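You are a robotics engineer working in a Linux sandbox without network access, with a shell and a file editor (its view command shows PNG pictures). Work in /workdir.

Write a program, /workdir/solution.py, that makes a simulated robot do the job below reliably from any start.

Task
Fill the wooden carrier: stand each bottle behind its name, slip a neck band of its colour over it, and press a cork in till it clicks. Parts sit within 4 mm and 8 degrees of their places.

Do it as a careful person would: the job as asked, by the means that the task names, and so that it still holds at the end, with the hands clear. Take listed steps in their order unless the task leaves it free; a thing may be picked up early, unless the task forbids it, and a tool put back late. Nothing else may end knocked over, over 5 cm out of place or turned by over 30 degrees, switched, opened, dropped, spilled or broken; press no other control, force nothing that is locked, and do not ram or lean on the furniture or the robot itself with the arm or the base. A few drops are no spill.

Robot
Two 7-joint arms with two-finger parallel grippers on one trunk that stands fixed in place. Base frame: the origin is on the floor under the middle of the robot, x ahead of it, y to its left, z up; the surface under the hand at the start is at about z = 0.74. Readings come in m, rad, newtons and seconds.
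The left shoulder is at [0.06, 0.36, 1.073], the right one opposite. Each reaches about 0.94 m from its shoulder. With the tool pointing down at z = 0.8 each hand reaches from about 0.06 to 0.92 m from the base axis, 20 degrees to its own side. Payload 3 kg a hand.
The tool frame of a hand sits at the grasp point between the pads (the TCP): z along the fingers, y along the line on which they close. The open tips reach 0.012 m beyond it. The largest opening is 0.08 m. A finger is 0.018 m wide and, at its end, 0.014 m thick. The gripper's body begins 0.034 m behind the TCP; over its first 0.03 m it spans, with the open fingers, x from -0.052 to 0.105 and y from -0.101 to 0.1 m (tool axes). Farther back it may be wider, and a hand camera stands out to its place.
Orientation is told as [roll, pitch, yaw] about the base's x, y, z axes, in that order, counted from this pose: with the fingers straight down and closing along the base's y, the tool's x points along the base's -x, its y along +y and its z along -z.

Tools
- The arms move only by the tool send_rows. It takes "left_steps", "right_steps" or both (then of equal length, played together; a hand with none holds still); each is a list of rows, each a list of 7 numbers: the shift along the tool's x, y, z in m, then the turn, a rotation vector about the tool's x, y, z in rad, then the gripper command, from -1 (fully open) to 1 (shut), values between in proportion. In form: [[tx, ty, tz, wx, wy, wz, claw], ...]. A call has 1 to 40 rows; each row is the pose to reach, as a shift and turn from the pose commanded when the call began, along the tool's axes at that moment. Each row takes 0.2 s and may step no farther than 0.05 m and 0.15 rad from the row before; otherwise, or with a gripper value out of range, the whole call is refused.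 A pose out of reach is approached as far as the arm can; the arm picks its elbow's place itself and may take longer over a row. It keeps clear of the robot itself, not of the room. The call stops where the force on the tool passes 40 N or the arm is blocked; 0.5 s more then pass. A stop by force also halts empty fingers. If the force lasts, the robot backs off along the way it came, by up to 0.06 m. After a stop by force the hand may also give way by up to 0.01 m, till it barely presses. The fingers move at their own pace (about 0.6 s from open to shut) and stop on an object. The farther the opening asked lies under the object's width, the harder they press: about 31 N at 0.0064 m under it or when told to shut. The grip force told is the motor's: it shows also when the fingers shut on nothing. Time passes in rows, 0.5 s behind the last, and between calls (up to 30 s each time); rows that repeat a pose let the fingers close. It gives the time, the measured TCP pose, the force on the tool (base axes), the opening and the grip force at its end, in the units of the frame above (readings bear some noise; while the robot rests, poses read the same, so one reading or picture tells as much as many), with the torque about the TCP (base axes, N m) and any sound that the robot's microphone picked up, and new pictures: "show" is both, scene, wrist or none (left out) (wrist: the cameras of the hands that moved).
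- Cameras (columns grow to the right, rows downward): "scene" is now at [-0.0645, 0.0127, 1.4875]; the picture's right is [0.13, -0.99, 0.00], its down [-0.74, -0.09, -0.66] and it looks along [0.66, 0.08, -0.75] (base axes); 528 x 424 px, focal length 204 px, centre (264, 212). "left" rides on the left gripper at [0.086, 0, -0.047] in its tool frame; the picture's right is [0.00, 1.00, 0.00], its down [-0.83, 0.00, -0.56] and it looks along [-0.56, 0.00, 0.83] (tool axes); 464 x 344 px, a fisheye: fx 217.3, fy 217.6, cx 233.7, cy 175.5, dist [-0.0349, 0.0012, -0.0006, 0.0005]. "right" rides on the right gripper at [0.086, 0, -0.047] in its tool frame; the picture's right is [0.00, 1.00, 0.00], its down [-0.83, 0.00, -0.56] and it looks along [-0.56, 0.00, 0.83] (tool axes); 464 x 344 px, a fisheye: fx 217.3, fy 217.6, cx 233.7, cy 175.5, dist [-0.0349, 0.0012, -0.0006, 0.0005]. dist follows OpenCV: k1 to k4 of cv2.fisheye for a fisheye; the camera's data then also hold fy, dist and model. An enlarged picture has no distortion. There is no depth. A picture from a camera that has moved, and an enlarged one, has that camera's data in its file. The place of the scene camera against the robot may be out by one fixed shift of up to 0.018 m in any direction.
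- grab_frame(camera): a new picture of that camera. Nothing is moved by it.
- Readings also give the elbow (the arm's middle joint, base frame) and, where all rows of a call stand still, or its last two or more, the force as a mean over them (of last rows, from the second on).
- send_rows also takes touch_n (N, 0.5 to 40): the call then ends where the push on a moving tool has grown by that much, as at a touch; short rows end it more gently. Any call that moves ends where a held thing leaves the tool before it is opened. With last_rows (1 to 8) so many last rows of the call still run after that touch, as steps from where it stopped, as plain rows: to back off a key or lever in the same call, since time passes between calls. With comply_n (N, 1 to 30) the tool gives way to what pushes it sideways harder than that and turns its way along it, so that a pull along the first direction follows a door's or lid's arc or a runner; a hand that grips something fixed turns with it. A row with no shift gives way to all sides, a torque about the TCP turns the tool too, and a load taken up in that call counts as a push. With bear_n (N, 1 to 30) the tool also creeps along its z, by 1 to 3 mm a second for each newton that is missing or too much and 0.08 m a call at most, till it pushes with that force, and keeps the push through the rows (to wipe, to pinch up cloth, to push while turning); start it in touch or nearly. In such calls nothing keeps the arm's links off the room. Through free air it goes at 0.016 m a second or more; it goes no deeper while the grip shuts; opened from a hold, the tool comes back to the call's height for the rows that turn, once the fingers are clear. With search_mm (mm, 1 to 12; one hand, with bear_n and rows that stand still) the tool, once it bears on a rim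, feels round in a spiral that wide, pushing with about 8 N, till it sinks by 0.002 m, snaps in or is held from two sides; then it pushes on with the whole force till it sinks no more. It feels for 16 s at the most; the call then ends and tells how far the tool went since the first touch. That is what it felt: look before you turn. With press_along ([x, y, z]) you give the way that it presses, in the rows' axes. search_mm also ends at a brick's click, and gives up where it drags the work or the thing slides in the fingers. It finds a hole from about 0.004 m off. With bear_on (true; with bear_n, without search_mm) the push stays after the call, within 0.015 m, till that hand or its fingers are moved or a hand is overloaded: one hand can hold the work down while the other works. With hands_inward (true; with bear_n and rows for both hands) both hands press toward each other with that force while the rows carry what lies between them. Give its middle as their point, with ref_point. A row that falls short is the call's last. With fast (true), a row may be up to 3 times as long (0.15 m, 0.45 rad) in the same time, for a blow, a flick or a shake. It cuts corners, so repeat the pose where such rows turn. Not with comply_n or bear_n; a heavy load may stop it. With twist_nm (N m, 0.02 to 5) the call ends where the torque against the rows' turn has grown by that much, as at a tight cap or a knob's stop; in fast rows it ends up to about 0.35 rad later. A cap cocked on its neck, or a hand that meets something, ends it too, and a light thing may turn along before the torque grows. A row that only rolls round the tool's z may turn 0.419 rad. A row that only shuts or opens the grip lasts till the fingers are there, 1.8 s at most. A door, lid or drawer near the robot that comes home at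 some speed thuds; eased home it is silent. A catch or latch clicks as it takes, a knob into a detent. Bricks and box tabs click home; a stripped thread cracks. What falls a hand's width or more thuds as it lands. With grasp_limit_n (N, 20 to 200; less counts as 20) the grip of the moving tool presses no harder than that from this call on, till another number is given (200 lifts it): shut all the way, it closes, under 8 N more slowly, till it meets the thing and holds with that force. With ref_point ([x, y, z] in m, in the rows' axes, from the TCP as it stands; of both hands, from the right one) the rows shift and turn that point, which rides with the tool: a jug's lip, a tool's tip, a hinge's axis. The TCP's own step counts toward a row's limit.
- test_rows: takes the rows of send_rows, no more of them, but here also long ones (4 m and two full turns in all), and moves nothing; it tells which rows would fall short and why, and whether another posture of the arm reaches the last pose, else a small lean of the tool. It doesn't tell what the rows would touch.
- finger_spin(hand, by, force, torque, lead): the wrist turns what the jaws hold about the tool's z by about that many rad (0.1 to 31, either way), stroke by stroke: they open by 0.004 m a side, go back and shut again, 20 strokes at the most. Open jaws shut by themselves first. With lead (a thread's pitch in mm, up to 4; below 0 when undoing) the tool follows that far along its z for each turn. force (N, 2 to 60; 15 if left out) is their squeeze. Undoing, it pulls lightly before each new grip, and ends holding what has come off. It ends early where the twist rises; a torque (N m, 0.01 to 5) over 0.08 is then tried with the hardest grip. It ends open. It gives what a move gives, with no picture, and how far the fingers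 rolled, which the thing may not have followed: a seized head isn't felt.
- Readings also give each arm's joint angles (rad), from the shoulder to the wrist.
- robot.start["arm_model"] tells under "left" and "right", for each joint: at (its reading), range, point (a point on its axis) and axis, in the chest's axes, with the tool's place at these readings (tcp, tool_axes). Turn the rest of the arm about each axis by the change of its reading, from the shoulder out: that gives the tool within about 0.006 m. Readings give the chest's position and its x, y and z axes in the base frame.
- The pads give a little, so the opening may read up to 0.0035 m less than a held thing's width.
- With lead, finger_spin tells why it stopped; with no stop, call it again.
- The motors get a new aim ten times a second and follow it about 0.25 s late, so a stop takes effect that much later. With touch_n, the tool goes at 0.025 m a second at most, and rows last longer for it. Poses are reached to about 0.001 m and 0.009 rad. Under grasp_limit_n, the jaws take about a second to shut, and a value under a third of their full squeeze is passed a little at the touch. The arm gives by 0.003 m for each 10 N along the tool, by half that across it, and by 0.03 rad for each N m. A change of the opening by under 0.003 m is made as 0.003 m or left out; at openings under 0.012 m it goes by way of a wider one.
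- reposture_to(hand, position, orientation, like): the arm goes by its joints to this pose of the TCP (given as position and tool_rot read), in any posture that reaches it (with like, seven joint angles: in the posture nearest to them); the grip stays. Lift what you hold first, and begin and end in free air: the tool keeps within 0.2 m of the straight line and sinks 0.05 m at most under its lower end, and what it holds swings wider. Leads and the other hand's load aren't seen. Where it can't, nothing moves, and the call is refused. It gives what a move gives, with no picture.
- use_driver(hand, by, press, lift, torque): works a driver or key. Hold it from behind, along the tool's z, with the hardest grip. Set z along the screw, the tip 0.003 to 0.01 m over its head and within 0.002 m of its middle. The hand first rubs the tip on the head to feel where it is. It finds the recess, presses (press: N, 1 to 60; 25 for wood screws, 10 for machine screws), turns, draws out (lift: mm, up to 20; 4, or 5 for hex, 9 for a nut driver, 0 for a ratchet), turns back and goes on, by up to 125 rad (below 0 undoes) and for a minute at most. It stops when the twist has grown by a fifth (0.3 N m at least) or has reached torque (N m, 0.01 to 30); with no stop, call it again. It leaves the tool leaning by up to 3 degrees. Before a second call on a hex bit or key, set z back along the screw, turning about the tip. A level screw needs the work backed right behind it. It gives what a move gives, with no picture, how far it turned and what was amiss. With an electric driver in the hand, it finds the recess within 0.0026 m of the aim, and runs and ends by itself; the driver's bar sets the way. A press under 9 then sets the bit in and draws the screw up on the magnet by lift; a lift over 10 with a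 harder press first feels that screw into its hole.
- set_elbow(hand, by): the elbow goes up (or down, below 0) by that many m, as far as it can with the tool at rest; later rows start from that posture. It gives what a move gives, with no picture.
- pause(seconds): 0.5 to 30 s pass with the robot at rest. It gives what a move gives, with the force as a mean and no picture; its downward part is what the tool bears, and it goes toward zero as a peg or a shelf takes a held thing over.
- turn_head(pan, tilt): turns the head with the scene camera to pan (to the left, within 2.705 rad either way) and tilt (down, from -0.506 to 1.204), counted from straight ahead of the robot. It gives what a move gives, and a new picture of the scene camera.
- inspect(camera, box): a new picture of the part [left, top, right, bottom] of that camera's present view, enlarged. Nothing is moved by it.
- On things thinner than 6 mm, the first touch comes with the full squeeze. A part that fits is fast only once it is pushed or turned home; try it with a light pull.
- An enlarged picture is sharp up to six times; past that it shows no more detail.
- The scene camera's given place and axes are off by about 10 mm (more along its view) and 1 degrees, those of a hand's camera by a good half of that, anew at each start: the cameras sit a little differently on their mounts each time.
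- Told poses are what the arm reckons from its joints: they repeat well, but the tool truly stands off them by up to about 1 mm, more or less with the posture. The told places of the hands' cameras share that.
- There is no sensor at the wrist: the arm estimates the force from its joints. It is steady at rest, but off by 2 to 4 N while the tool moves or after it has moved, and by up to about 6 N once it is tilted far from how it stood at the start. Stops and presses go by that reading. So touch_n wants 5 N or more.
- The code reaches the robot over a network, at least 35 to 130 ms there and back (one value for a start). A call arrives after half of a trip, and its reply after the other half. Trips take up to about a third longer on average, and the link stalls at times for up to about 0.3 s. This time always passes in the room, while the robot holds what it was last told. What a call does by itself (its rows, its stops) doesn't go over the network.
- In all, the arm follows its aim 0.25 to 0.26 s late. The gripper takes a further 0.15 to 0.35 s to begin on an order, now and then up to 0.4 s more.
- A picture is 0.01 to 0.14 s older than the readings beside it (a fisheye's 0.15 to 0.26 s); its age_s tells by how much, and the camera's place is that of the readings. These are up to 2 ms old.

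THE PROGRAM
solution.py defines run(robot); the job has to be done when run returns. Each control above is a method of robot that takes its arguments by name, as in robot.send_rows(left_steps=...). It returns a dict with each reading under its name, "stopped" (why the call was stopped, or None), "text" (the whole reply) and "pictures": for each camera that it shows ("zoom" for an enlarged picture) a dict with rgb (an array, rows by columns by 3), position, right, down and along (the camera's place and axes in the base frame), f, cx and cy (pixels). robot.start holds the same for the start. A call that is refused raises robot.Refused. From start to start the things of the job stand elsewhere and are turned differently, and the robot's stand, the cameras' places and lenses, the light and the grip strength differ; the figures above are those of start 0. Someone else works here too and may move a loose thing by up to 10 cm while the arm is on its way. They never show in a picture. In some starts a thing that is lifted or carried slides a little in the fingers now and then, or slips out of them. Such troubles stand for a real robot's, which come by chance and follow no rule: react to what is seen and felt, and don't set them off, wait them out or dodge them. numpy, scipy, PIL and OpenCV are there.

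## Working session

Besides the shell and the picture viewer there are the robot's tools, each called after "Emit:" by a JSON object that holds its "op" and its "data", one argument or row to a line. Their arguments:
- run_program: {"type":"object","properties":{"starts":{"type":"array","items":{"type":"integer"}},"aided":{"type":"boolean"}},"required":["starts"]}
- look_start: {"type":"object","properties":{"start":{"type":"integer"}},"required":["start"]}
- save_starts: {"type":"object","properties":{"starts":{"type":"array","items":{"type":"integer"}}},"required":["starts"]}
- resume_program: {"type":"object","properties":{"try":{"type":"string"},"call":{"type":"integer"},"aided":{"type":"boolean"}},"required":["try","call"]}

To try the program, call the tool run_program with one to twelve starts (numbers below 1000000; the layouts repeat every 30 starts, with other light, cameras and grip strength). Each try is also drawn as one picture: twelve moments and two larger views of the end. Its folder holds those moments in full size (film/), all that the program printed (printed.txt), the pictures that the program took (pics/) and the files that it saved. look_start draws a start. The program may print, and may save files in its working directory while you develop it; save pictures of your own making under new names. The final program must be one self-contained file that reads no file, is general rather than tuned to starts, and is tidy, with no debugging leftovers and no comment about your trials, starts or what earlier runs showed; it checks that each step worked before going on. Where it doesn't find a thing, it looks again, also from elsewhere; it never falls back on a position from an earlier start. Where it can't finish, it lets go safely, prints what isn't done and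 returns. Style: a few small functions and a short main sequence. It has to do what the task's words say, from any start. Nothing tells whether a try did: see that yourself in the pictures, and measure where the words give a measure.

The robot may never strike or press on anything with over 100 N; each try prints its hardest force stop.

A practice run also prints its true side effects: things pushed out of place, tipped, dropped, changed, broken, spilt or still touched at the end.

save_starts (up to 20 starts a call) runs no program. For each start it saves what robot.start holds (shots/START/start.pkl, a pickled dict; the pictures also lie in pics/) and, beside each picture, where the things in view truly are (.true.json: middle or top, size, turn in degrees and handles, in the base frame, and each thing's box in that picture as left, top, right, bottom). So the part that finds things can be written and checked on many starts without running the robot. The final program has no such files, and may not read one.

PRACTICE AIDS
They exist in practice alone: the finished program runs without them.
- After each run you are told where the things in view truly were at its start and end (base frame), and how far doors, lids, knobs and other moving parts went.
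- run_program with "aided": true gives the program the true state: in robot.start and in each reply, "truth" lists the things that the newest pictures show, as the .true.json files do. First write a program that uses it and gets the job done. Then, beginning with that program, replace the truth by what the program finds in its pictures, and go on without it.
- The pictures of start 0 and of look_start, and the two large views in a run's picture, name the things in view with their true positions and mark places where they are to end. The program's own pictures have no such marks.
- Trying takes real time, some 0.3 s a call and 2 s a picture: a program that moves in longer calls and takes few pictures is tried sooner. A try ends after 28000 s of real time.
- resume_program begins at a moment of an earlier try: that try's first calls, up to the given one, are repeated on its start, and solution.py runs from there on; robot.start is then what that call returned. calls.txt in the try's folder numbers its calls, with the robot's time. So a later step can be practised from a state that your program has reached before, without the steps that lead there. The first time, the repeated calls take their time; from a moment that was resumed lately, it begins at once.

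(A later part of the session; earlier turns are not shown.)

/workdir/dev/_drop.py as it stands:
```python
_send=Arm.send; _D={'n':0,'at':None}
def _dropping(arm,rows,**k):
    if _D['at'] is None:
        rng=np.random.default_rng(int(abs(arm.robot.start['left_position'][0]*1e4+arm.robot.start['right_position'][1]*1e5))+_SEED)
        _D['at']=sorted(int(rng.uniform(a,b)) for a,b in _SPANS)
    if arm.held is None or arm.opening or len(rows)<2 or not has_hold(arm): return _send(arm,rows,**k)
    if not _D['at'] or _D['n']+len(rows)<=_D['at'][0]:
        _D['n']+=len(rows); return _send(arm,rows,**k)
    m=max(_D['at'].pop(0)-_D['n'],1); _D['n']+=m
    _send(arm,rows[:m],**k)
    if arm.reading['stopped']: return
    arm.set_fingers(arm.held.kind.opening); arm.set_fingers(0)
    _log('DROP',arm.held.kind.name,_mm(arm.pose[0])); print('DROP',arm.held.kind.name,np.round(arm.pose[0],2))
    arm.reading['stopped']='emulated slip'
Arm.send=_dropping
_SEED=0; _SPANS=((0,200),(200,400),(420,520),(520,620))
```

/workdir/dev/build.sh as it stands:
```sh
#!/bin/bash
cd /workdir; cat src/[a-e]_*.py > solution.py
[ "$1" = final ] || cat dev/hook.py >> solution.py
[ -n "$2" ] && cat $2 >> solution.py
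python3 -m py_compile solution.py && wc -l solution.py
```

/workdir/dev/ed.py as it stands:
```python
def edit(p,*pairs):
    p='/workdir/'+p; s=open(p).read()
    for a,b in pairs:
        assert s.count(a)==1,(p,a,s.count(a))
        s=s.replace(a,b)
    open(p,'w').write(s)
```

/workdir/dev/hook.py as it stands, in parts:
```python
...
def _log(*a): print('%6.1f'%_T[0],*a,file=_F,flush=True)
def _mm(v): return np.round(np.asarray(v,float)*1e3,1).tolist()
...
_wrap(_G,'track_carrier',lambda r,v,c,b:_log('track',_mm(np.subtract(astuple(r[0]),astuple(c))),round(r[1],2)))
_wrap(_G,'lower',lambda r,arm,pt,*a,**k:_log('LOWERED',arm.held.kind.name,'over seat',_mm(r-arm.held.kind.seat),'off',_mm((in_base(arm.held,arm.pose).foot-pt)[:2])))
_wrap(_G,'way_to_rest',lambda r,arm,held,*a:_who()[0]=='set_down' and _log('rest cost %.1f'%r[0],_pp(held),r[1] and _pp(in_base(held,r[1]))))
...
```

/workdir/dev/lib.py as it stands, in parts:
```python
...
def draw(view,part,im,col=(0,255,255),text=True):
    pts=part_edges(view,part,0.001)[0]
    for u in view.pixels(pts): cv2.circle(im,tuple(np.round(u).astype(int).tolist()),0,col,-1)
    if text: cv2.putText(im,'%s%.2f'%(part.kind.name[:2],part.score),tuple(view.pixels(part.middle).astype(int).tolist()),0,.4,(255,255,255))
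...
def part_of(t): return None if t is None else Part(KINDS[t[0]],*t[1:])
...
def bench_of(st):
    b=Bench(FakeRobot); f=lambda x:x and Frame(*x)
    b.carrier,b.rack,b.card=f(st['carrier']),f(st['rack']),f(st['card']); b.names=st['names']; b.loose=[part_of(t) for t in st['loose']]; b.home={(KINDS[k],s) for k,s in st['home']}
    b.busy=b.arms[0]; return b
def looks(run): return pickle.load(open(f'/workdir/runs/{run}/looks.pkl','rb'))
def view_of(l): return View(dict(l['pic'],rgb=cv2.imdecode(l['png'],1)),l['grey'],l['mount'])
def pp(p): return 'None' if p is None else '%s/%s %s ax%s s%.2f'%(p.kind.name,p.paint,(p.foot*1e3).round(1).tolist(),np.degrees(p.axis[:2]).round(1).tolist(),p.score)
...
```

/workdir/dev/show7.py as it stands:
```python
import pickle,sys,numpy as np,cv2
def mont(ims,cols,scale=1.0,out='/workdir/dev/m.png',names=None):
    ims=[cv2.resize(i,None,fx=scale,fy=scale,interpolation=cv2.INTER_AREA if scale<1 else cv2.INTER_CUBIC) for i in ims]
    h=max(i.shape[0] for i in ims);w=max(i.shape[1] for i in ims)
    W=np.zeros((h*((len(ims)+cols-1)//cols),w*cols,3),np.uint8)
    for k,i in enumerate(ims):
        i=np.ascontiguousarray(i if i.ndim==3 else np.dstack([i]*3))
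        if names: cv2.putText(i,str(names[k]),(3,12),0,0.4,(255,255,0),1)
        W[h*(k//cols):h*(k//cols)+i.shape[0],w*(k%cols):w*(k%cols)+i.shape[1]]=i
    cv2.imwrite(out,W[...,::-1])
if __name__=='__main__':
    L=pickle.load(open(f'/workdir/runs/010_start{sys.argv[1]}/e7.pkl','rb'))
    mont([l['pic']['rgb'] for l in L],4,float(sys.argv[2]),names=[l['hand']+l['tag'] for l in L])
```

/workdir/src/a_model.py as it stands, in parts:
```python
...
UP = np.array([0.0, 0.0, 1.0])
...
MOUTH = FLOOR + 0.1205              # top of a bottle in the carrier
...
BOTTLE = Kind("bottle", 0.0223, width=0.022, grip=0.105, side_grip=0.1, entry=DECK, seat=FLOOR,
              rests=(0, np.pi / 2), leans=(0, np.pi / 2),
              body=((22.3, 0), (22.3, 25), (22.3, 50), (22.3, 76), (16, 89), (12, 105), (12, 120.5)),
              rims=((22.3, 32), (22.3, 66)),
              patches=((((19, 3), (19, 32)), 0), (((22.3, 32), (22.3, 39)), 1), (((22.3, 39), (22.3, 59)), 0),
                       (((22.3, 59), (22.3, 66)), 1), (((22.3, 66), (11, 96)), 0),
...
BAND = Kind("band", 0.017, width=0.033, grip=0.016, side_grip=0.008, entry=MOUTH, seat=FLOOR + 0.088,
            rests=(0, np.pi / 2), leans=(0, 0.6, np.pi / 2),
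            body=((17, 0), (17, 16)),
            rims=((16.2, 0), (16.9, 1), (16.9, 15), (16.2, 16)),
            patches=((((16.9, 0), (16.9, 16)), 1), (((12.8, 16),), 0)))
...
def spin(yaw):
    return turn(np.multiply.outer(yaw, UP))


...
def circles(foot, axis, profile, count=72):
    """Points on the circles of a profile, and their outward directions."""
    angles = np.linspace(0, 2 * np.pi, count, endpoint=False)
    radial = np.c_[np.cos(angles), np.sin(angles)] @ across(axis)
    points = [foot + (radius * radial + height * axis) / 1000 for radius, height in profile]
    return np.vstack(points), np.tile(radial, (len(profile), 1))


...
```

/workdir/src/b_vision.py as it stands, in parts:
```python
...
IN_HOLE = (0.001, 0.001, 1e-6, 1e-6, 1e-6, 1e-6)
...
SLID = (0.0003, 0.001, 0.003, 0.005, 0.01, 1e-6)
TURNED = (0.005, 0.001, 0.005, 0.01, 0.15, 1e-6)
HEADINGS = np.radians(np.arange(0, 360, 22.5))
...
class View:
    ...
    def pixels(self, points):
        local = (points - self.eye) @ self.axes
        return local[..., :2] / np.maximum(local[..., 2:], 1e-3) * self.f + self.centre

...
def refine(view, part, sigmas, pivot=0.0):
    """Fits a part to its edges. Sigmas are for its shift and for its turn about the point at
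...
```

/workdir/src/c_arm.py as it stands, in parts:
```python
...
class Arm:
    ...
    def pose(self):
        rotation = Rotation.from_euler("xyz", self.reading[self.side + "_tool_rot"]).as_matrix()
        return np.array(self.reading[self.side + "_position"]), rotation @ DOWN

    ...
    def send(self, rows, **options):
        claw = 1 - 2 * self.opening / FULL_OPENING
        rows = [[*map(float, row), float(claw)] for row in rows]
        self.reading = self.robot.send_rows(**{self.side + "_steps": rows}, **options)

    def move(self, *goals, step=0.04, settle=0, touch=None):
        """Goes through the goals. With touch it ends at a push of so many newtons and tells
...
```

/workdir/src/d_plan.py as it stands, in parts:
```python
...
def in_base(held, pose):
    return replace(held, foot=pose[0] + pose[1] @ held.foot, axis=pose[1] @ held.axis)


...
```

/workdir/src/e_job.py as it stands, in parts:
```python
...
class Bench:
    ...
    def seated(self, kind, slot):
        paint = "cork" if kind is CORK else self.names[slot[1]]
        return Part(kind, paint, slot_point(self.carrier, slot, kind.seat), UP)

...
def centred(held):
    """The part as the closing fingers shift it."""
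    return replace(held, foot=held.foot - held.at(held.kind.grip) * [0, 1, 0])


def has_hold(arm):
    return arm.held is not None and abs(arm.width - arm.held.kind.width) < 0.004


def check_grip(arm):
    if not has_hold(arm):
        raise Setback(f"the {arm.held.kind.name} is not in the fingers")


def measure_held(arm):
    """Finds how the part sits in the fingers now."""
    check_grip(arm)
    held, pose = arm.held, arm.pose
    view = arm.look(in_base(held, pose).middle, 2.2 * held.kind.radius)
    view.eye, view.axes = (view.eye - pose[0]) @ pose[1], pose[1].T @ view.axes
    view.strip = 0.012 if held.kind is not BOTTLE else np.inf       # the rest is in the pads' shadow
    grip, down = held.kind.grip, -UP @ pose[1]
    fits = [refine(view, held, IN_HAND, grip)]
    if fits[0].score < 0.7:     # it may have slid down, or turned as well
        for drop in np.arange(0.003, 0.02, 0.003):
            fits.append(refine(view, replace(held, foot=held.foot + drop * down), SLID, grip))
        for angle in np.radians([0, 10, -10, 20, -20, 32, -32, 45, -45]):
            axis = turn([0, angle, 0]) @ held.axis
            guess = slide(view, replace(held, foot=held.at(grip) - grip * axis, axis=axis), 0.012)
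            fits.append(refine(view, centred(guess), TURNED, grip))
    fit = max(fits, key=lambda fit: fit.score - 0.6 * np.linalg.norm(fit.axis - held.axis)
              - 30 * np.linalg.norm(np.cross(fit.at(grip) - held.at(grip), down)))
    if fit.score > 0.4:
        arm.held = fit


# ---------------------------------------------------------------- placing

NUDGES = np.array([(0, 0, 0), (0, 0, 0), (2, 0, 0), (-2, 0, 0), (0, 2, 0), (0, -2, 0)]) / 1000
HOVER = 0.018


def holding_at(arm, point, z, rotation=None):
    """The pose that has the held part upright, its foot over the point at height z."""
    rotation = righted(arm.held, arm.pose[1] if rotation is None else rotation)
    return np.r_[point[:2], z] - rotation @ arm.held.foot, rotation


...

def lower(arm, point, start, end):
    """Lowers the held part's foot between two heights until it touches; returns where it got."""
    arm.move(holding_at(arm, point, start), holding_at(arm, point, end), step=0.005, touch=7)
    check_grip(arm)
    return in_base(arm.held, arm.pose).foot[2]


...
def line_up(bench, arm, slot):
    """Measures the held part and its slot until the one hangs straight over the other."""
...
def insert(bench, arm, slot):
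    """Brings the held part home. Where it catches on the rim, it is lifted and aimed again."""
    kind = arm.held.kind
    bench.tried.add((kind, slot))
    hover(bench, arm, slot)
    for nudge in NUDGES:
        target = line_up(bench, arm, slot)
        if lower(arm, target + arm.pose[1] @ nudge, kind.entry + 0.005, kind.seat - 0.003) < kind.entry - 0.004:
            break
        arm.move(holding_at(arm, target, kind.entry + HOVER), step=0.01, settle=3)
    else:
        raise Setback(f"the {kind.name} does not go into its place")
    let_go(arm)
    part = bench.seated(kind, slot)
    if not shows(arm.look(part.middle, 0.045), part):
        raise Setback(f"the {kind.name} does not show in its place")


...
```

```bash
cd /workdir/dev; grep -E "#(244|245|248|249|260|261|267|268|272) look" ../runs/024_start34/log.txt; cat v7.py | head -20; sed -n '/^ 6[0-9][0-9]\.[0-9] ===/,$p;' ../runs/024_start39/log.txt | grep -E "===|plan|rest|seen|measure_held|set_down" | cut -c1-190 | tail -24
```

```text
 459.9  #244 look 94 ['measure_carrier', 'line_up']
 459.9  #245 look 95 ['measure_held', 'line_up']
 463.8  #248 look 96 ['measure_carrier', 'line_up']
 463.8  #249 look 97 ['measure_held', 'line_up']
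 475.3  #260 look 102 ['measure_carrier', 'line_up']
 475.3  #261 look 103 ['measure_held', 'line_up']
 480.7  #267 look 106 ['measure_carrier', 'line_up']
 480.7  #268 look 107 ['measure_held', 'line_up']
 486.1  #272 look 108 ['insert', 'bring']
from lib import *
# in-hand pictures of a kind: run:idx
ims=[];names=[]
for a in sys.argv[3:]:
    run,idx=a.split(':'); L=looks(run)
    for i in map(int,idx.split(',')):
        l=L[i]; v=view_of(l); im=np.clip(v.picture['rgb']*(110/l['grey'].mean()),0,255).astype(np.uint8); held=part_of(l['held']); pose=l['pose']
        h=in_base(held,pose); fit=refine(v,h,(.001,.001,.001,.02,.02,1e-6),h.kind.grip); draw(v,fit,im)
        if h.kind is CORK:
            for u in v.pixels(circles(fit.foot,fit.axis,((7,0),),40)[0]): cv2.circle(im,tuple(np.round(u).astype(int).tolist()),0,(255,0,255),-1)
        ims.append(im); names.append('%s:%d %s'%(run,i,l['who'][0]))
mont(ims,int(sys.argv[1]),float(sys.argv[2]),names=names)
 660.6 === BRING cork (-0.5, 1)
 660.6 plan (-0.5, 1) cost 12.33 left cork/cork foot[464.0, 37.7, 759.6] ax[15.0, 54.4, -0.2] s0.60 tw-69 tl-6 False
 670.1 plan (-0.5, 1) cost 9.76 left cork/cork foot[461.1, 29.3, 746.7] ax[14.7, 50.2, 0.4] s0.97 tw-69 tl12 False
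 676.5 seen cork/cork foot[460.5, 28.6, 746.7] ax[14.7, 50.2, 0.4] s0.87 d [-0.6, -0.7, 0.0]
 680.4 rest cost 6.0 cork/cork foot[-17.4, 0.1, 19.4] ax[46.4, -0.3, -0.6] s0.87 cork/cork foot[470.0, 50.0, 740.0] ax[0.0, 0.0, 1.0] s0.87
 685.8  #357 look 128 ['measure_held', 'set_down']
 685.8 refine measure_held cork/cork foot[-16.8, 0.2, 19.7] ax[46.4, -0.3, -0.6] s0.77 d [0.6, 0.1, 0.3]
 688.7  #358 l set_down 11 [467.9, 44.6, 765.1] tw-67 tl-54 F [1.0, -0.2, 0.2] w 0.0281 TOUCH
 691.3 === BRING cork (-0.5, 1)
 691.3 plan (-0.5, 1) cost 0.08 left cork/cork foot[470.2, 50.5, 740.3] ax[-0.0, -0.0, 1.0] s0.60 tw-0 tl-0 True
 697.1 plan (-0.5, 1) cost 0.08 left cork/cork foot[470.1, 50.9, 740.0] ax[0.0, -0.0, 1.0] s0.97 tw-0 tl-0 True
 700.5 seen cork/cork foot[470.2, 50.6, 740.0] ax[0.0, -0.0, 1.0] s0.98 d [0.1, -0.3, -0.0]
 708.7  #369 look 132 ['measure_held', 'line_up']
 708.7 refine measure_held cork/cork foot[-0.3, 0.3, 23.5] ax[0.2, -0.3, -1.0] s0.97 d [-0.5, 0.2, -0.1]
```

```bash
cd /workdir/dev; python3 - <<'E'
from lib import *
L=looks('024_start34'); ims=[]
for i in (94,95,103,108):
    l=L[i]; v=view_of(l); im=np.clip(v.picture['rgb']*(110/l['grey'].mean()),0,255).astype(np.uint8); b=bench_of(l['state'])
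    for kind in (BOTTLE,BAND):
        p=b.seated(kind,(0.5,-1)); f=refine(v,p,IN_HOLE); print(i,pp(f)); draw(v,f,im,text=False)
    for u in v.pixels(circles(p.foot*[1,1,0]+MOUTH*UP,UP,((12,0),(8,0)),40)[0]): cv2.circle(im,tuple(np.round(u).astype(int).tolist()),0,(255,0,255),-1)
    if l['held']:
        h=in_base(part_of(l['held']),l['pose']); draw(v,h,im,(0,255,0),False)
        for u in v.pixels(circles(h.foot,h.axis,((7,0),),40)[0]): cv2.circle(im,tuple(np.round(u).astype(int).tolist()),0,(255,0,0),-1)
    ims.append(im)
mont(ims,2,1.5)
E
```

```text
94 bottle/green [729.2, 81.7, 751.0] ax[0.0, 0.0] s0.62
94 band/green [729.4, 82.2, 839.0] ax[-0.0, 0.0] s0.93
95 bottle/green [729.4, 82.0, 751.0] ax[0.0, 0.0] s0.00
95 band/green [729.6, 82.2, 839.0] ax[0.0, 0.0] s0.35
103 bottle/green [729.4, 82.3, 751.0] ax[0.0, 0.0] s0.00
103 band/green [729.4, 82.5, 839.0] ax[0.0, 0.0] s0.36
108 bottle/green [729.2, 83.3, 751.0] ax[-0.0, 0.0] s0.71
108 band/green [730.4, 83.8, 839.0] ax[0.0, 0.0] s0.64
```

View /workdir/dev/m.png

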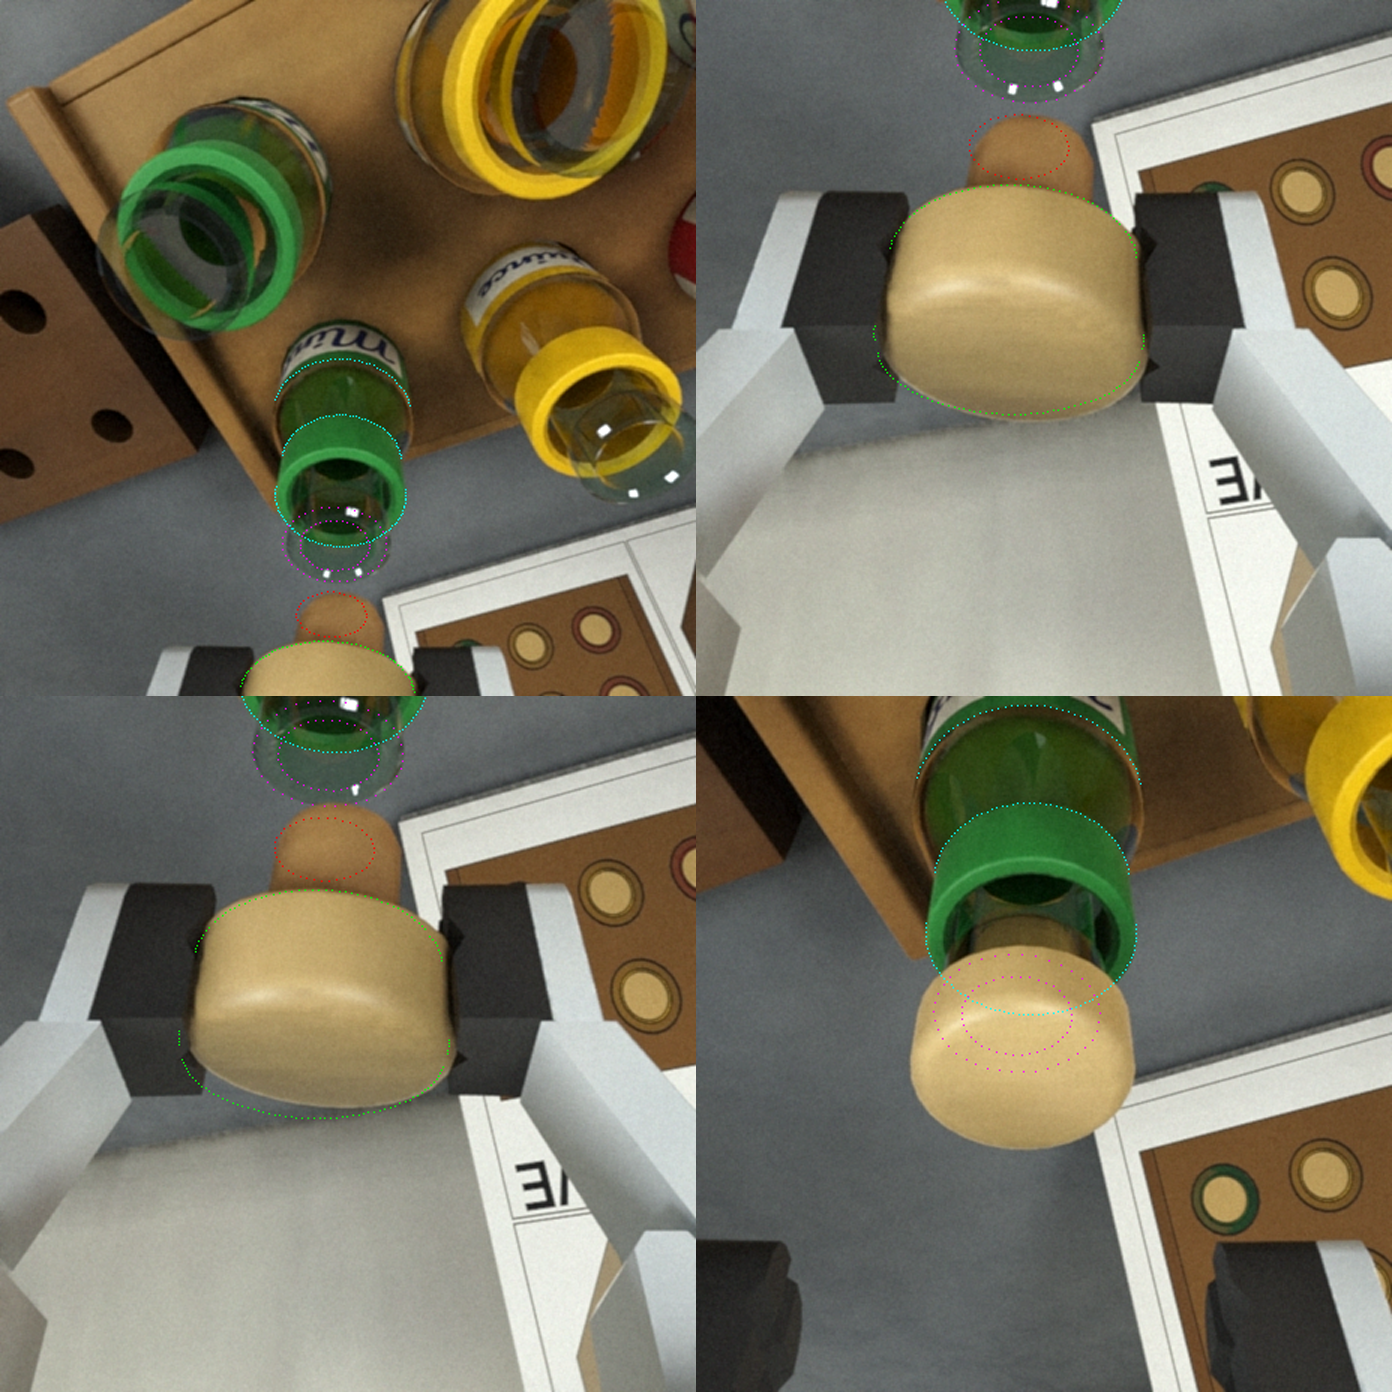

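```bash
cd /workdir/dev; cat > t8.py <<'E'
from lib import *
from multiprocessing import Pool
def job(d):
    run=d.split('/')[-1]; L=looks(run); out={}
    for l in L:
        if l['who'][0]!='measure_held' or l['who'][1]!='line_up': continue
        held=part_of(l['held']); pose=l['pose']; v=view_of(l)
        v.eye,v.axes=(v.eye-pose[0])@pose[1],pose[1].T@v.axes
        held=centred(held); r=[]
        for strip,sy in ((.012,.001),(.012,.003),(np.inf,.003)):
            v.strip=strip if held.kind is not BOTTLE else np.inf
            f=refine(v,held,(0.001,sy,0.0005,0.005,0.01,1e-6),held.kind.grip); r+=[f.foot[1]*1e3]
        out.setdefault((l['side'],held.kind.name),[]).append(r)
    s=run[4:]+' '
    for k in sorted(out):
        a=np.array(out[k]); s+=' | %s %s%d '%(k[0][0],k[1][:2],len(a))+' '.join('%.1f±%.1f'%(m,sd) for m,sd in zip(np.median(a,0),a.std(0)))
    return s
with Pool(8) as p:
    for s in p.map(job,sorted(glob.glob('/workdir/runs/02[24]*'))): print(s)
E
nproc; python3 t8.py | cut -c1-260
```

```text
2
start30  | l ba6 0.1±0.2 0.2±0.3 0.2±0.2 | l bo6 0.2±0.3 0.2±0.3 0.2±0.3 | l co5 0.4±0.2 0.5±0.3 0.4±0.3 | r co2 -0.0±0.1 -0.1±0.2 -0.1±0.2
start34  | l ba6 0.3±0.2 0.5±0.2 0.5±0.2 | l bo6 0.3±0.4 0.3±0.4 0.3±0.4 | l co8 0.3±0.2 0.5±0.2 0.6±0.1
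start37  | l ba9 0.1±0.1 0.1±0.1 0.1±0.2 | l bo6 0.0±0.3 0.0±0.3 0.0±0.3 | l co5 -0.1±0.1 -0.1±0.2 0.1±0.1 | r ba2 0.0±0.1 0.1±0.1 0.1±0.1 | r co4 0.1±0.1 0.3±0.3 0.9±0.3
start39  | l ba6 0.4±0.1 0.6±0.2 0.6±0.2 | l bo7 0.6±0.3 0.6±0.3 0.6±0.3 | l co5 0.3±0.2 0.5±0.3 0.5±0.3 | r co2 0.3±0.0 0.4±0.0 0.5±0.0
start40  | l ba7 0.5±0.1 0.6±0.1 0.6±0.1 | l bo6 0.5±0.2 0.5±0.2 0.5±0.2 | l co9 0.4±0.2 0.9±0.2 0.8±0.2 | r co1 0.2±0.0 0.3±0.0 0.4±0.0
start46  | l ba7 -0.2±0.1 -0.2±0.1 -0.2±0.1 | l bo7 -0.4±0.2 -0.4±0.2 -0.4±0.2 | l co4 -0.2±0.2 -0.2±0.2 -0.3±0.2 | r co2 0.2±0.2 0.3±0.3 0.5±0.1
start61  | l ba6 0.3±0.2 0.4±0.3 0.6±0.2 | l bo7 0.4±0.2 0.4±0.2 0.4±0.2 | l co6 0.3±0.2 0.3±0.2 0.3±0.2 | r co1 -0.3±0.0 -0.6±0.0 1.2±0.0
start62  | l ba6 -0.4±0.1 -0.6±0.2 -0.7±0.1 | l bo7 -0.2±0.1 -0.2±0.1 -0.2±0.1 | l co8 -0.2±0.2 -0.3±0.5 -0.4±0.1
start63  | l ba6 -0.5±0.1 -0.6±0.2 -0.7±0.2 | l bo6 -0.5±0.3 -0.5±0.3 -0.5±0.3 | l co5 -0.3±0.2 -0.5±0.3 -0.9±0.2 | r co2 -0.3±0.0 -0.3±0.0 -0.3±0.0
start75 
start77  | l ba6 -0.2±0.1 -0.2±0.2 -0.3±0.1 | l bo7 -0.2±0.3 -0.3±0.3 -0.3±0.3 | l co4 -0.3±0.1 -0.3±0.1 -0.4±0.2 | r co2 -0.6±0.1 -0.9±0.1 -0.9±0.0
start79  | l ba7 0.5±0.0 0.7±0.1 0.8±0.1 | l bo3 0.4±0.2 0.4±0.2 0.4±0.2 | l co3 0.6±0.1 0.8±0.3 0.7±0.2 | r bo3 0.5±0.0 0.5±0.0 0.5±0.0 | r co3 0.1±0.1 0.2±0.2 0.2±0.2
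start34  | l ba8 0.4±0.1 0.6±0.1 0.7±0.1 | l bo6 0.4±0.3 0.4±0.3 0.4±0.3 | l co13 0.0±0.3 -0.0±0.5 0.8±0.2
start39  | l ba6 0.3±0.4 0.4±0.4 0.5±0.1 | l bo6 0.4±0.2 0.4±0.2 0.4±0.2 | l co4 0.4±0.1 0.5±0.3 0.4±0.2 | r co2 0.3±0.2 0.4±0.2 0.4±0.2
start75  | l ba6 -0.4±0.1 -0.5±0.2 -0.6±0.2 | l bo6 -0.7±0.2 -0.7±0.2 -0.7±0.2 | l co1 -0.6±0.0 -0.7±0.0 -0.7±0.0 | r co5 -0.5±0.2 -0.7±0.1 -0.6±0.1
```

```bash
cd /workdir/dev; python3 - <<'E'
from ed import edit
edit('src/b_vision.py',('TURNED = (','SIDEWAYS = (1e-6, 0.003, 1e-6, 1e-6, 1e-6, 1e-6)\nTURNED = ('))
edit('src/e_job.py',
('''    if fit.score > 0.4:
        arm.held = fit
''','''    if fit.score > 0.4:
        view.strip = np.inf
        arm.held = replace(refine(view, fit, SIDEWAYS), score=fit.score)
'''),
('''NUDGES = np.array([(0, 0, 0), (0, 0, 0), (2, 0, 0), (-2, 0, 0), (0, 2, 0), (0, -2, 0)]) / 1000
''',''),
('''def lower(arm, point, start, end):
    """Lowers the held part's foot between two heights until it touches; returns where it got."""
    arm.move(holding_at(arm, point, start), holding_at(arm, point, end), step=0.005, touch=7)
    check_grip(arm)
    return in_base(arm.held, arm.pose).foot[2]
''','''def lower(arm, target):
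    """Lowers the held part into its place, feeling round for the way in if it catches on the rim.
    Tells whether it went in."""
    kind = arm.held.kind
    arm.move(*(holding_at(arm, target, z) for z in (kind.entry + 0.005, kind.seat - 0.003)), step=0.005, touch=7)
    if has_hold(arm) and not entered(arm):
        arm.send([np.zeros(6)] * 2, bear_n=7, search_mm=3, press_along=[*map(float, -UP @ arm.pose[1])])
    check_grip(arm)
    return entered(arm)


def entered(arm):
    return in_base(arm.held, arm.pose).foot[2] < arm.held.kind.seat + 0.008
'''),
('''    for nudge in NUDGES:
        target = line_up(bench, arm, slot)
        if lower(arm, target + arm.pose[1] @ nudge, kind.entry + 0.005, kind.seat - 0.003) < kind.entry - 0.004:
''','''    for _ in range(4):
        target = line_up(bench, arm, slot)
        if lower(arm, target):
'''))
edit('dev/hook.py',("_mm(r-arm.held.kind.seat)","_mm(in_base(arm.held,arm.pose).foot[2]-arm.held.kind.seat)"))
E
cat > _off.py <<'E'
_lower=lower; _rng=np.random.default_rng(1); _seen=[None]
def lower(arm,target):
    a=_rng.uniform(0,6.3); d=np.array([np.cos(a),np.sin(a),0])*_rng.uniform(0.002,0.003)
    key=(arm.held.kind.name,tuple(np.round(target[:2],2)))
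    if key==_seen[0]: d*=0
    _seen[0]=key; _log('OFFSET',_mm(d))
    return _lower(arm,target+d)
E
cd ..; dev/build.sh dev dev/_off.py
```

```text
1293 solution.py
```

Emit:
{"op": "run_program", "data": {
  "starts": [34,37]
}}

```text
start 34: the program ran to its end; ended at 812 s after 383 calls; force stops 0; side effects: none; picture: runs/025_start34/film.png
truly, at the start (base frame, m): wooden carrier middle [0.695, 0.15, 0.767], turned -90.0 degrees; cherry cordial bottle middle [0.706, 0.423, 0.8], turned -86.0 degrees; neck band middle [0.562, -0.024, 0.748], turned -117.0 degrees; cherry cordial bottle middle [0.618, 0.316, 0.8], turned -111.0 degrees; neck band middle [0.551, 0.202, 0.748], turned -113.0 degrees; quince cordial bottle middle [0.812, 0.404, 0.8], turned -78.0 degrees; neck band middle [0.565, 0.121, 0.748], turned -21.0 degrees; quince cordial bottle middle [0.697, 0.316, 0.8], turned -99.0 degrees; neck band middle [0.567, -0.124, 0.748], turned -148.0 degrees; mint cordial bottle middle [0.578, 0.43, 0.8], turned -70.0 degrees; neck band middle [0.475, 0.226, 0.748], turned -120.0 degrees; mint cordial bottle middle [0.823, 0.329, 0.8], turned -100.0 degrees; neck band middle [0.575, 0.038, 0.748], turned -90.0 degrees; cork stopper middle [0.844, 0.133, 0.754], turned 16.0 degrees; cork stopper middle [0.833, 0.211, 0.754], turned 117.0 degrees; cork stopper middle [0.618, -0.031, 0.754], turned -78.0 degrees
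truly, at the end (base frame, m): wooden carrier middle [0.695, 0.15, 0.767], turned -90.0 degrees; cherry cordial bottle middle [0.73, 0.217, 0.811], turned -100.0 degrees; neck band middle [0.662, 0.217, 0.847], turned -148.0 degrees; cherry cordial bottle middle [0.661, 0.218, 0.811], turned -113.0 degrees; neck band middle [0.73, 0.217, 0.847], turned -134.0 degrees; quince cordial bottle middle [0.73, 0.151, 0.811], turned -101.0 degrees; neck band middle [0.66, 0.149, 0.847], turned -51.0 degrees; quince cordial bottle middle [0.661, 0.15, 0.811], turned -114.0 degrees; neck band middle [0.729, 0.152, 0.847], turned -140.0 degrees; mint cordial bottle middle [0.729, 0.081, 0.811], turned -97.0 degrees; neck band middle [0.73, 0.082, 0.847], turned -159.0 degrees; mint cordial bottle middle [0.661, 0.082, 0.811], turned -124.0 degrees; neck band middle [0.663, 0.082, 0.847], turned -159.0 degrees; cork stopper middle [0.73, 0.151, 0.87], turned 155.0 degrees; cork stopper middle [0.661, 0.082, 0.87], turned 116.0 degrees; cork stopper middle [0.661, 0.218, 0.87], turned -108.0 degrees

start 37: the program ran to its end; ended at 784 s after 377 calls; force stops 0; side effects: none; picture: runs/025_start37/film.png
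truly, at the start (base frame, m): wooden carrier middle [0.745, 0.05, 0.767], turned -90.0 degrees; cherry cordial bottle middle [0.753, 0.299, 0.8], turned -70.0 degrees; neck band middle [0.542, -0.036, 0.748], turned -77.0 degrees; cherry cordial bottle middle [0.608, 0.218, 0.8], turned 152.0 degrees; neck band middle [0.586, 0.086, 0.748], turned -89.0 degrees; quince cordial bottle middle [0.92, 0.284, 0.8], turned 95.0 degrees; neck band middle [0.63, 0.023, 0.748], turned -100.0 degrees; quince cordial bottle middle [0.685, 0.229, 0.8], turned -87.0 degrees; neck band middle [0.612, -0.204, 0.748], turned -73.0 degrees; mint cordial bottle middle [0.632, 0.32, 0.8], turned -79.0 degrees; neck band middle [0.607, 0.15, 0.748], turned -101.0 degrees; mint cordial bottle middle [0.888, 0.124, 0.8], turned -85.0 degrees; neck band middle [0.571, 0.034, 0.748], turned -85.0 degrees; cork stopper middle [0.87, 0.023, 0.754], turned -153.0 degrees; cork stopper middle [0.886, -0.251, 0.754], turned 128.0 degrees; cork stopper middle [0.546, -0.208, 0.754], turned 11.0 degrees
truly, at the end (base frame, m): wooden carrier middle [0.743, 0.048, 0.767], turned -90.0 degrees; cherry cordial bottle middle [0.709, 0.116, 0.811], turned -84.0 degrees; neck band middle [0.777, 0.118, 0.847], turned -77.0 degrees; cherry cordial bottle middle [0.777, 0.117, 0.811], turned 145.0 degrees; neck band middle [0.71, 0.114, 0.847], turned -104.0 degrees; quince cordial bottle middle [0.708, 0.048, 0.811], turned 79.0 degrees; neck band middle [0.709, 0.048, 0.847], turned -137.0 degrees; quince cordial bottle middle [0.777, 0.047, 0.811], turned -93.0 degrees; neck band middle [0.777, 0.046, 0.847], turned -64.0 degrees; mint cordial bottle middle [0.777, -0.02, 0.811], turned -103.0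 degrees; neck band middle [0.707, -0.02, 0.847], turned -139.0 degrees; mint cordial bottle middle [0.708, -0.02, 0.811], turned -94.0 degrees; neck band middle [0.777, -0.019, 0.847], turned -93.0 degrees; cork stopper middle [0.777, 0.047, 0.87], turned 117.0 degrees; cork stopper middle [0.708, 0.048, 0.87], turned 158.0 degrees; cork stopper middle [0.777, 0.117, 0.87], turned 25.0 degrees
```

```bash
cd /workdir; for s in 34 37; do echo == $s; grep -E "OFFSET| lower 2 |LOWERED" runs/025_start$s/log.txt | sed -E 's/ +#[0-9]+ [lr] lower 2 \[[^]]*\] tw-?[0-9]+//; s/LOWERED //; s/over seat//' | cut -c1-170 | tr '\n' ' ' | sed -E 's/ +[0-9.]+ OFFSET/\n/g' | cut -c1-230; done
```

```text
== 34

 [-2.9, -0.2, 0.0]  205.7 tl0 F [0.3, -1.4, 6.4] w 0.0217  the left tool went since the first touch: [-0.0014, 0.0001, -0.0009]  205.7 bottle  34.8 off [-1.5, -1.6]
 [0.0, 0.0, 0.0]  212.2 bottle  -0.4 off [1.2, -0.2]
 [-0.9, 2.2, 0.0]  234.5 bottle  -0.0 off [0.9, -1.2]
 [1.2, -2.1, 0.0]  256.1 bottle  0.3 off [-0.4, 0.5]
 [-1.9, -0.6, 0.0]  276.8 bottle  -0.1 off [1.2, -0.2]
 [0.1, -2.5, 0.0]  304.9 tl-1 F [-2.7, 1.1, 2.2] w 0.0218 stopped in row 2 (left hand): it sank and bears again, or is held from two sides; the commanded pose is now the measured one the l  304.9 bottle  0.2 off [0.3, 2.5]
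 [-1.4, 2.4, 0.0]  325.2 bottle  0.2 off [0.7, -1.9]
 [-0.8, 2.3, 0.0]  365.4 tl0 F [-1.2, 2.2, 7.1] w 0.0328  the left tool went since the first touch: [0.0013, -0.0013, 0.0001]  365.4 band  0.8 off [2.0, -1.4]
 [1.6, 1.8, 0.0]  402.8 tl0 F [-1.2, -1.2, 7.6] w 0.0328  the left tool went since the first touch: [-0.0025, -0.0003, 0.0]  402.8 band  32.6 off [-1.5, -0.6]
 [0.0, 0.0, 0.0]  407.7 band  0.0 off [0.8, -0.2]
 [0.0, -2.3, 0.0]  446.6 tl0 F [-2.6, -0.3, 6.2] w 0.0328  the left tool went since the first touch: [0.002, 0.0011, -0.0003]  446.6 band  32.8 off [2.2, 0.8]
 [-0.0, 0.0, 0.0]  451.6 band  1.0 off [-0.1, 0.3]
 [2.7, -0.6, 0.0]  482.5 tl0 F [-1.5, 1.2, 2.4] w 0.0328 stopped in row 2 (left hand): it sank and bears again, or is held from two sides; the commanded pose is now the measured one the le  482.5 band  -0.1 off [0.5, 2.0]
 [-2.2, -0.6, 0.0]  503.4 band  0.0 off [0.8, -0.1]
 [1.6, 2.5, 0.0]  540.8 tl-0 F [-2.2, 3.2, 10.0] w 0.0329  the left tool went since the first touch: [0.0022, 0.0008, 0.0002]  540.8 band  32.7 off [2.8, 0.3]
 [-0.0, -0.0, 0.0]  545.9 band  -0.4 off [0.6, -0.2]
 [-2.0, -2.0, 0.0]  566.8 cork  1.5 off [-0.2, -0.0]
 [-2.2, -1.9, 0.0]  612.9 tl-1 F [-1.7, 1.1, 8.2] w 0.0282  the left tool went since the first touch: [0.0, -0.0026, 0.0001]  612.9 cork  16.5 off [1.2, -2.9]
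 [0.0, 0.0, 0.0]  617.0 cork  1.7 off [-0.2, -0.4]
 [-2.0, 0.5, 0.0]  647.3 cork  0.6 off [1.1, -0.7]
 [-1.8, -2.2, 0.0]  695.3 tl1 F [0.4, -0.3, 7.1] w 0.0283  the left tool went since the first touch: [-0.0022, -0.0001, 0.0001]  695.3 cork  15.8 off [-0.8, -1.4]
 [-0.0, -0.0, 0.0]  699.4 cork  1.0 off [0.1, -0.3]
 [1.4, -2.1, 0.0]  743.7 tl1 F [-1.2, 1.7, 7.6] w 0.0282  the left tool went since the first touch: [0.0016, -0.002, 0.0002]  743.7 cork  15.6 off [2.5, -2.4]
 [-0.0, -0.0, 0.0]  747.9 cork  1.0 off [-0.0, 0.2]
 [1.7, 2.3, 0.0]  793.6 tl12 F [2.4, 2.3, 6.9] w 0.0282  the left tool went since the first touch: [-0.003, -0.0002, 0.0003]  793.6 cork  15.6 off [-2.2, 0.2]
 [-0.0, -0.0, 0.0]  797.5 cork  0.5 off [1.7, -0.4] 
== 37

 [-2.9, -0.2, 0.0]  172.9 bottle  -0.0 off [0.5, -0.6]
 [1.8, 2.3, 0.0]  203.0 tl0 F [-0.4, 1.2, 1.4] w 0.0218 stopped in row 2 (left hand): it sank and bears again, or is held from two sides; the commanded pose is now the measured one the le  203.0 bottle  0.0 off [0.7, -2.6]
 [-0.9, 2.2, 0.0]  224.5 bottle  0.0 off [0.6, -0.7]
 [1.2, -2.1, 0.0]  249.3 tl23 F [0.8, 0.4, -0.2] w 0.0218 stopped in row 2 (left hand): it sank and bears again, or is held from two sides; the commanded pose is now the measured one the l  249.3 bottle  0.0 off [-0.9, 1.6]
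 [-1.9, -0.6, 0.0]  271.7 bottle  0.0 off [-0.1, -0.9]
 [0.1, -2.5, 0.0]  298.2 tl-0 F [0.4, 0.3, -1.9] w 0.0218 stopped in row 2 (left hand): it sank and bears again, or is held from two sides; the commanded pose is now the measured one the l  298.2 bottle  0.1 off [1.1, 2.0]
 [-1.4, 2.4, 0.0]  342.2 tl6 F [3.1, 0.3, 8.3] w 0.0327  the right tool went since the first touch: [-0.002, 0.0003, 0.0005]  342.2 band  33.0 off [-0.5, 1.2]
 [-0.0, 0.0, 0.0]  347.0 band  -0.4 off [0.9, 0.6]
 [1.6, 1.8, 0.0]  394.0 tl6 F [-0.8, 2.9, 7.7] w 0.0327  the left tool went since the first touch: [0.0019, -0.0008, 0.0001]  394.0 band  33.5 off [2.1, -1.0]
 [0.0, 0.0, 0.0]  399.0 band  -0.0 off [0.7, 0.1]
 [0.0, -2.3, 0.0]  429.3 tl-0 F [0.1, 0.3, 1.3] w 0.0327 stopped in row 2 (left hand): it sank and bears again, or is held from two sides; the commanded pose is now the measured one the le  429.3 band  0.1 off [-0.4, 3.5]
 [-3.0, 0.3, 0.0]  457.4 tl-0 F [-0.4, 0.8, 2.0] w 0.0327 stopped in row 2 (left hand): it sank and bears again, or is held from two sides; the commanded pose is now the measured one the l  457.4 band  0.3 off [1.6, -0.8]
 [2.7, -0.6, 0.0]  494.8 tl6 F [0.0, -1.4, 6.5] w 0.0327  the left tool went since the first touch: [-0.0013, 0.0008, 0.0002]  494.8 band  33.6 off [-0.4, 0.9]
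 [-0.0, -0.0, 0.0]  501.8 band  0.6 off [0.3, -0.0]
 [1.6, 2.5, 0.0]  532.1 tl-0 F [-0.6, 0.2, 1.6] w 0.0327 stopped in row 2 (left hand): it sank and bears again, or is held from two sides; the commanded pose is now the measured one the l  532.1 band  0.1 off [0.0, -3.3]
 [-2.1, -0.2, 0.0]  557.4 tl15 F [-0.7, 0.2, 2.0] w 0.0281 stopped in row 2 (left hand): it sank and bears again, or is held from two sides; the commanded pose is now the measured one the l  557.4 cork  2.3 off [0.7, -0.1]
 [-2.0, -2.0, 0.0]  605.4 tl1 F [-0.4, 4.8, 8.4] w 0.0284  the left tool went since the first touch: [0.0003, -0.001, -0.0002]  605.4 cork  1.1 off [1.5, -0.4]
 [-2.2, -1.9, 0.0]  634.9 cork  1.1 off [0.3, -0.9]
 [2.5, 0.6, 0.0]  680.0 tl0 F [0.0, 1.1, 7.2] w 0.0281  the left tool went since the first touch: [0.0017, 0.0004, 0.0]  680.0 cork  15.3 off [3.0, 0.4]
 [-0.0, 0.0, 0.0]  684.3 cork  1.0 off [0.4, -0.2]
 [-1.8, -2.2, 0.0]  736.7 tl19 F [0.6, 0.3, 0.4] w 0.0284 stopped in row 2 (right hand): it sank and bears again, or is held from two sides; the commanded pose is now the measured one the r  736.7 cork  1.2 off [2.6, 2.4]
 [-1.9, -1.3, 0.0]  767.7 cork  1.1 off [1.6, 0.2] 
```

```bash
cd /workdir/dev; python3 - <<'E'
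from ed import edit
edit('src/e_job.py',
('''HOVER = 0.018
''','''HOVER = 0.018
NUDGES = [np.zeros(3)] * 2 + list(spin(np.radians([90, 270, 210, 30, 330, 150])) @ [0.002, 0, 0])
'''),
('''    """Lowers the held part into its place, feeling round for the way in if it catches on the rim.
    Tells whether it went in."""
''','''    """Lowers the held part over the target until it touches, and tells whether it went in."""
'''),
('''    if has_hold(arm) and not entered(arm):
        arm.send([np.zeros(6)] * 2, bear_n=7, search_mm=3, press_along=[*map(float, -UP @ arm.pose[1])])
    check_grip(arm)
    return entered(arm)


def entered(arm):
    return in_base(arm.held, arm.pose).foot[2] < arm.held.kind.seat + 0.008
''','''    check_grip(arm)
    return in_base(arm.held, arm.pose).foot[2] < kind.seat + 0.01
'''),
('''    for _ in range(4):
        target = line_up(bench, arm, slot)
        if lower(arm, target):
''','''    for nudge in NUDGES:
        target = line_up(bench, arm, slot)
        if lower(arm, target + nudge):
'''))
E
cd ..; dev/build.sh dev dev/_drop.py
```

```text
1296 solution.py
```

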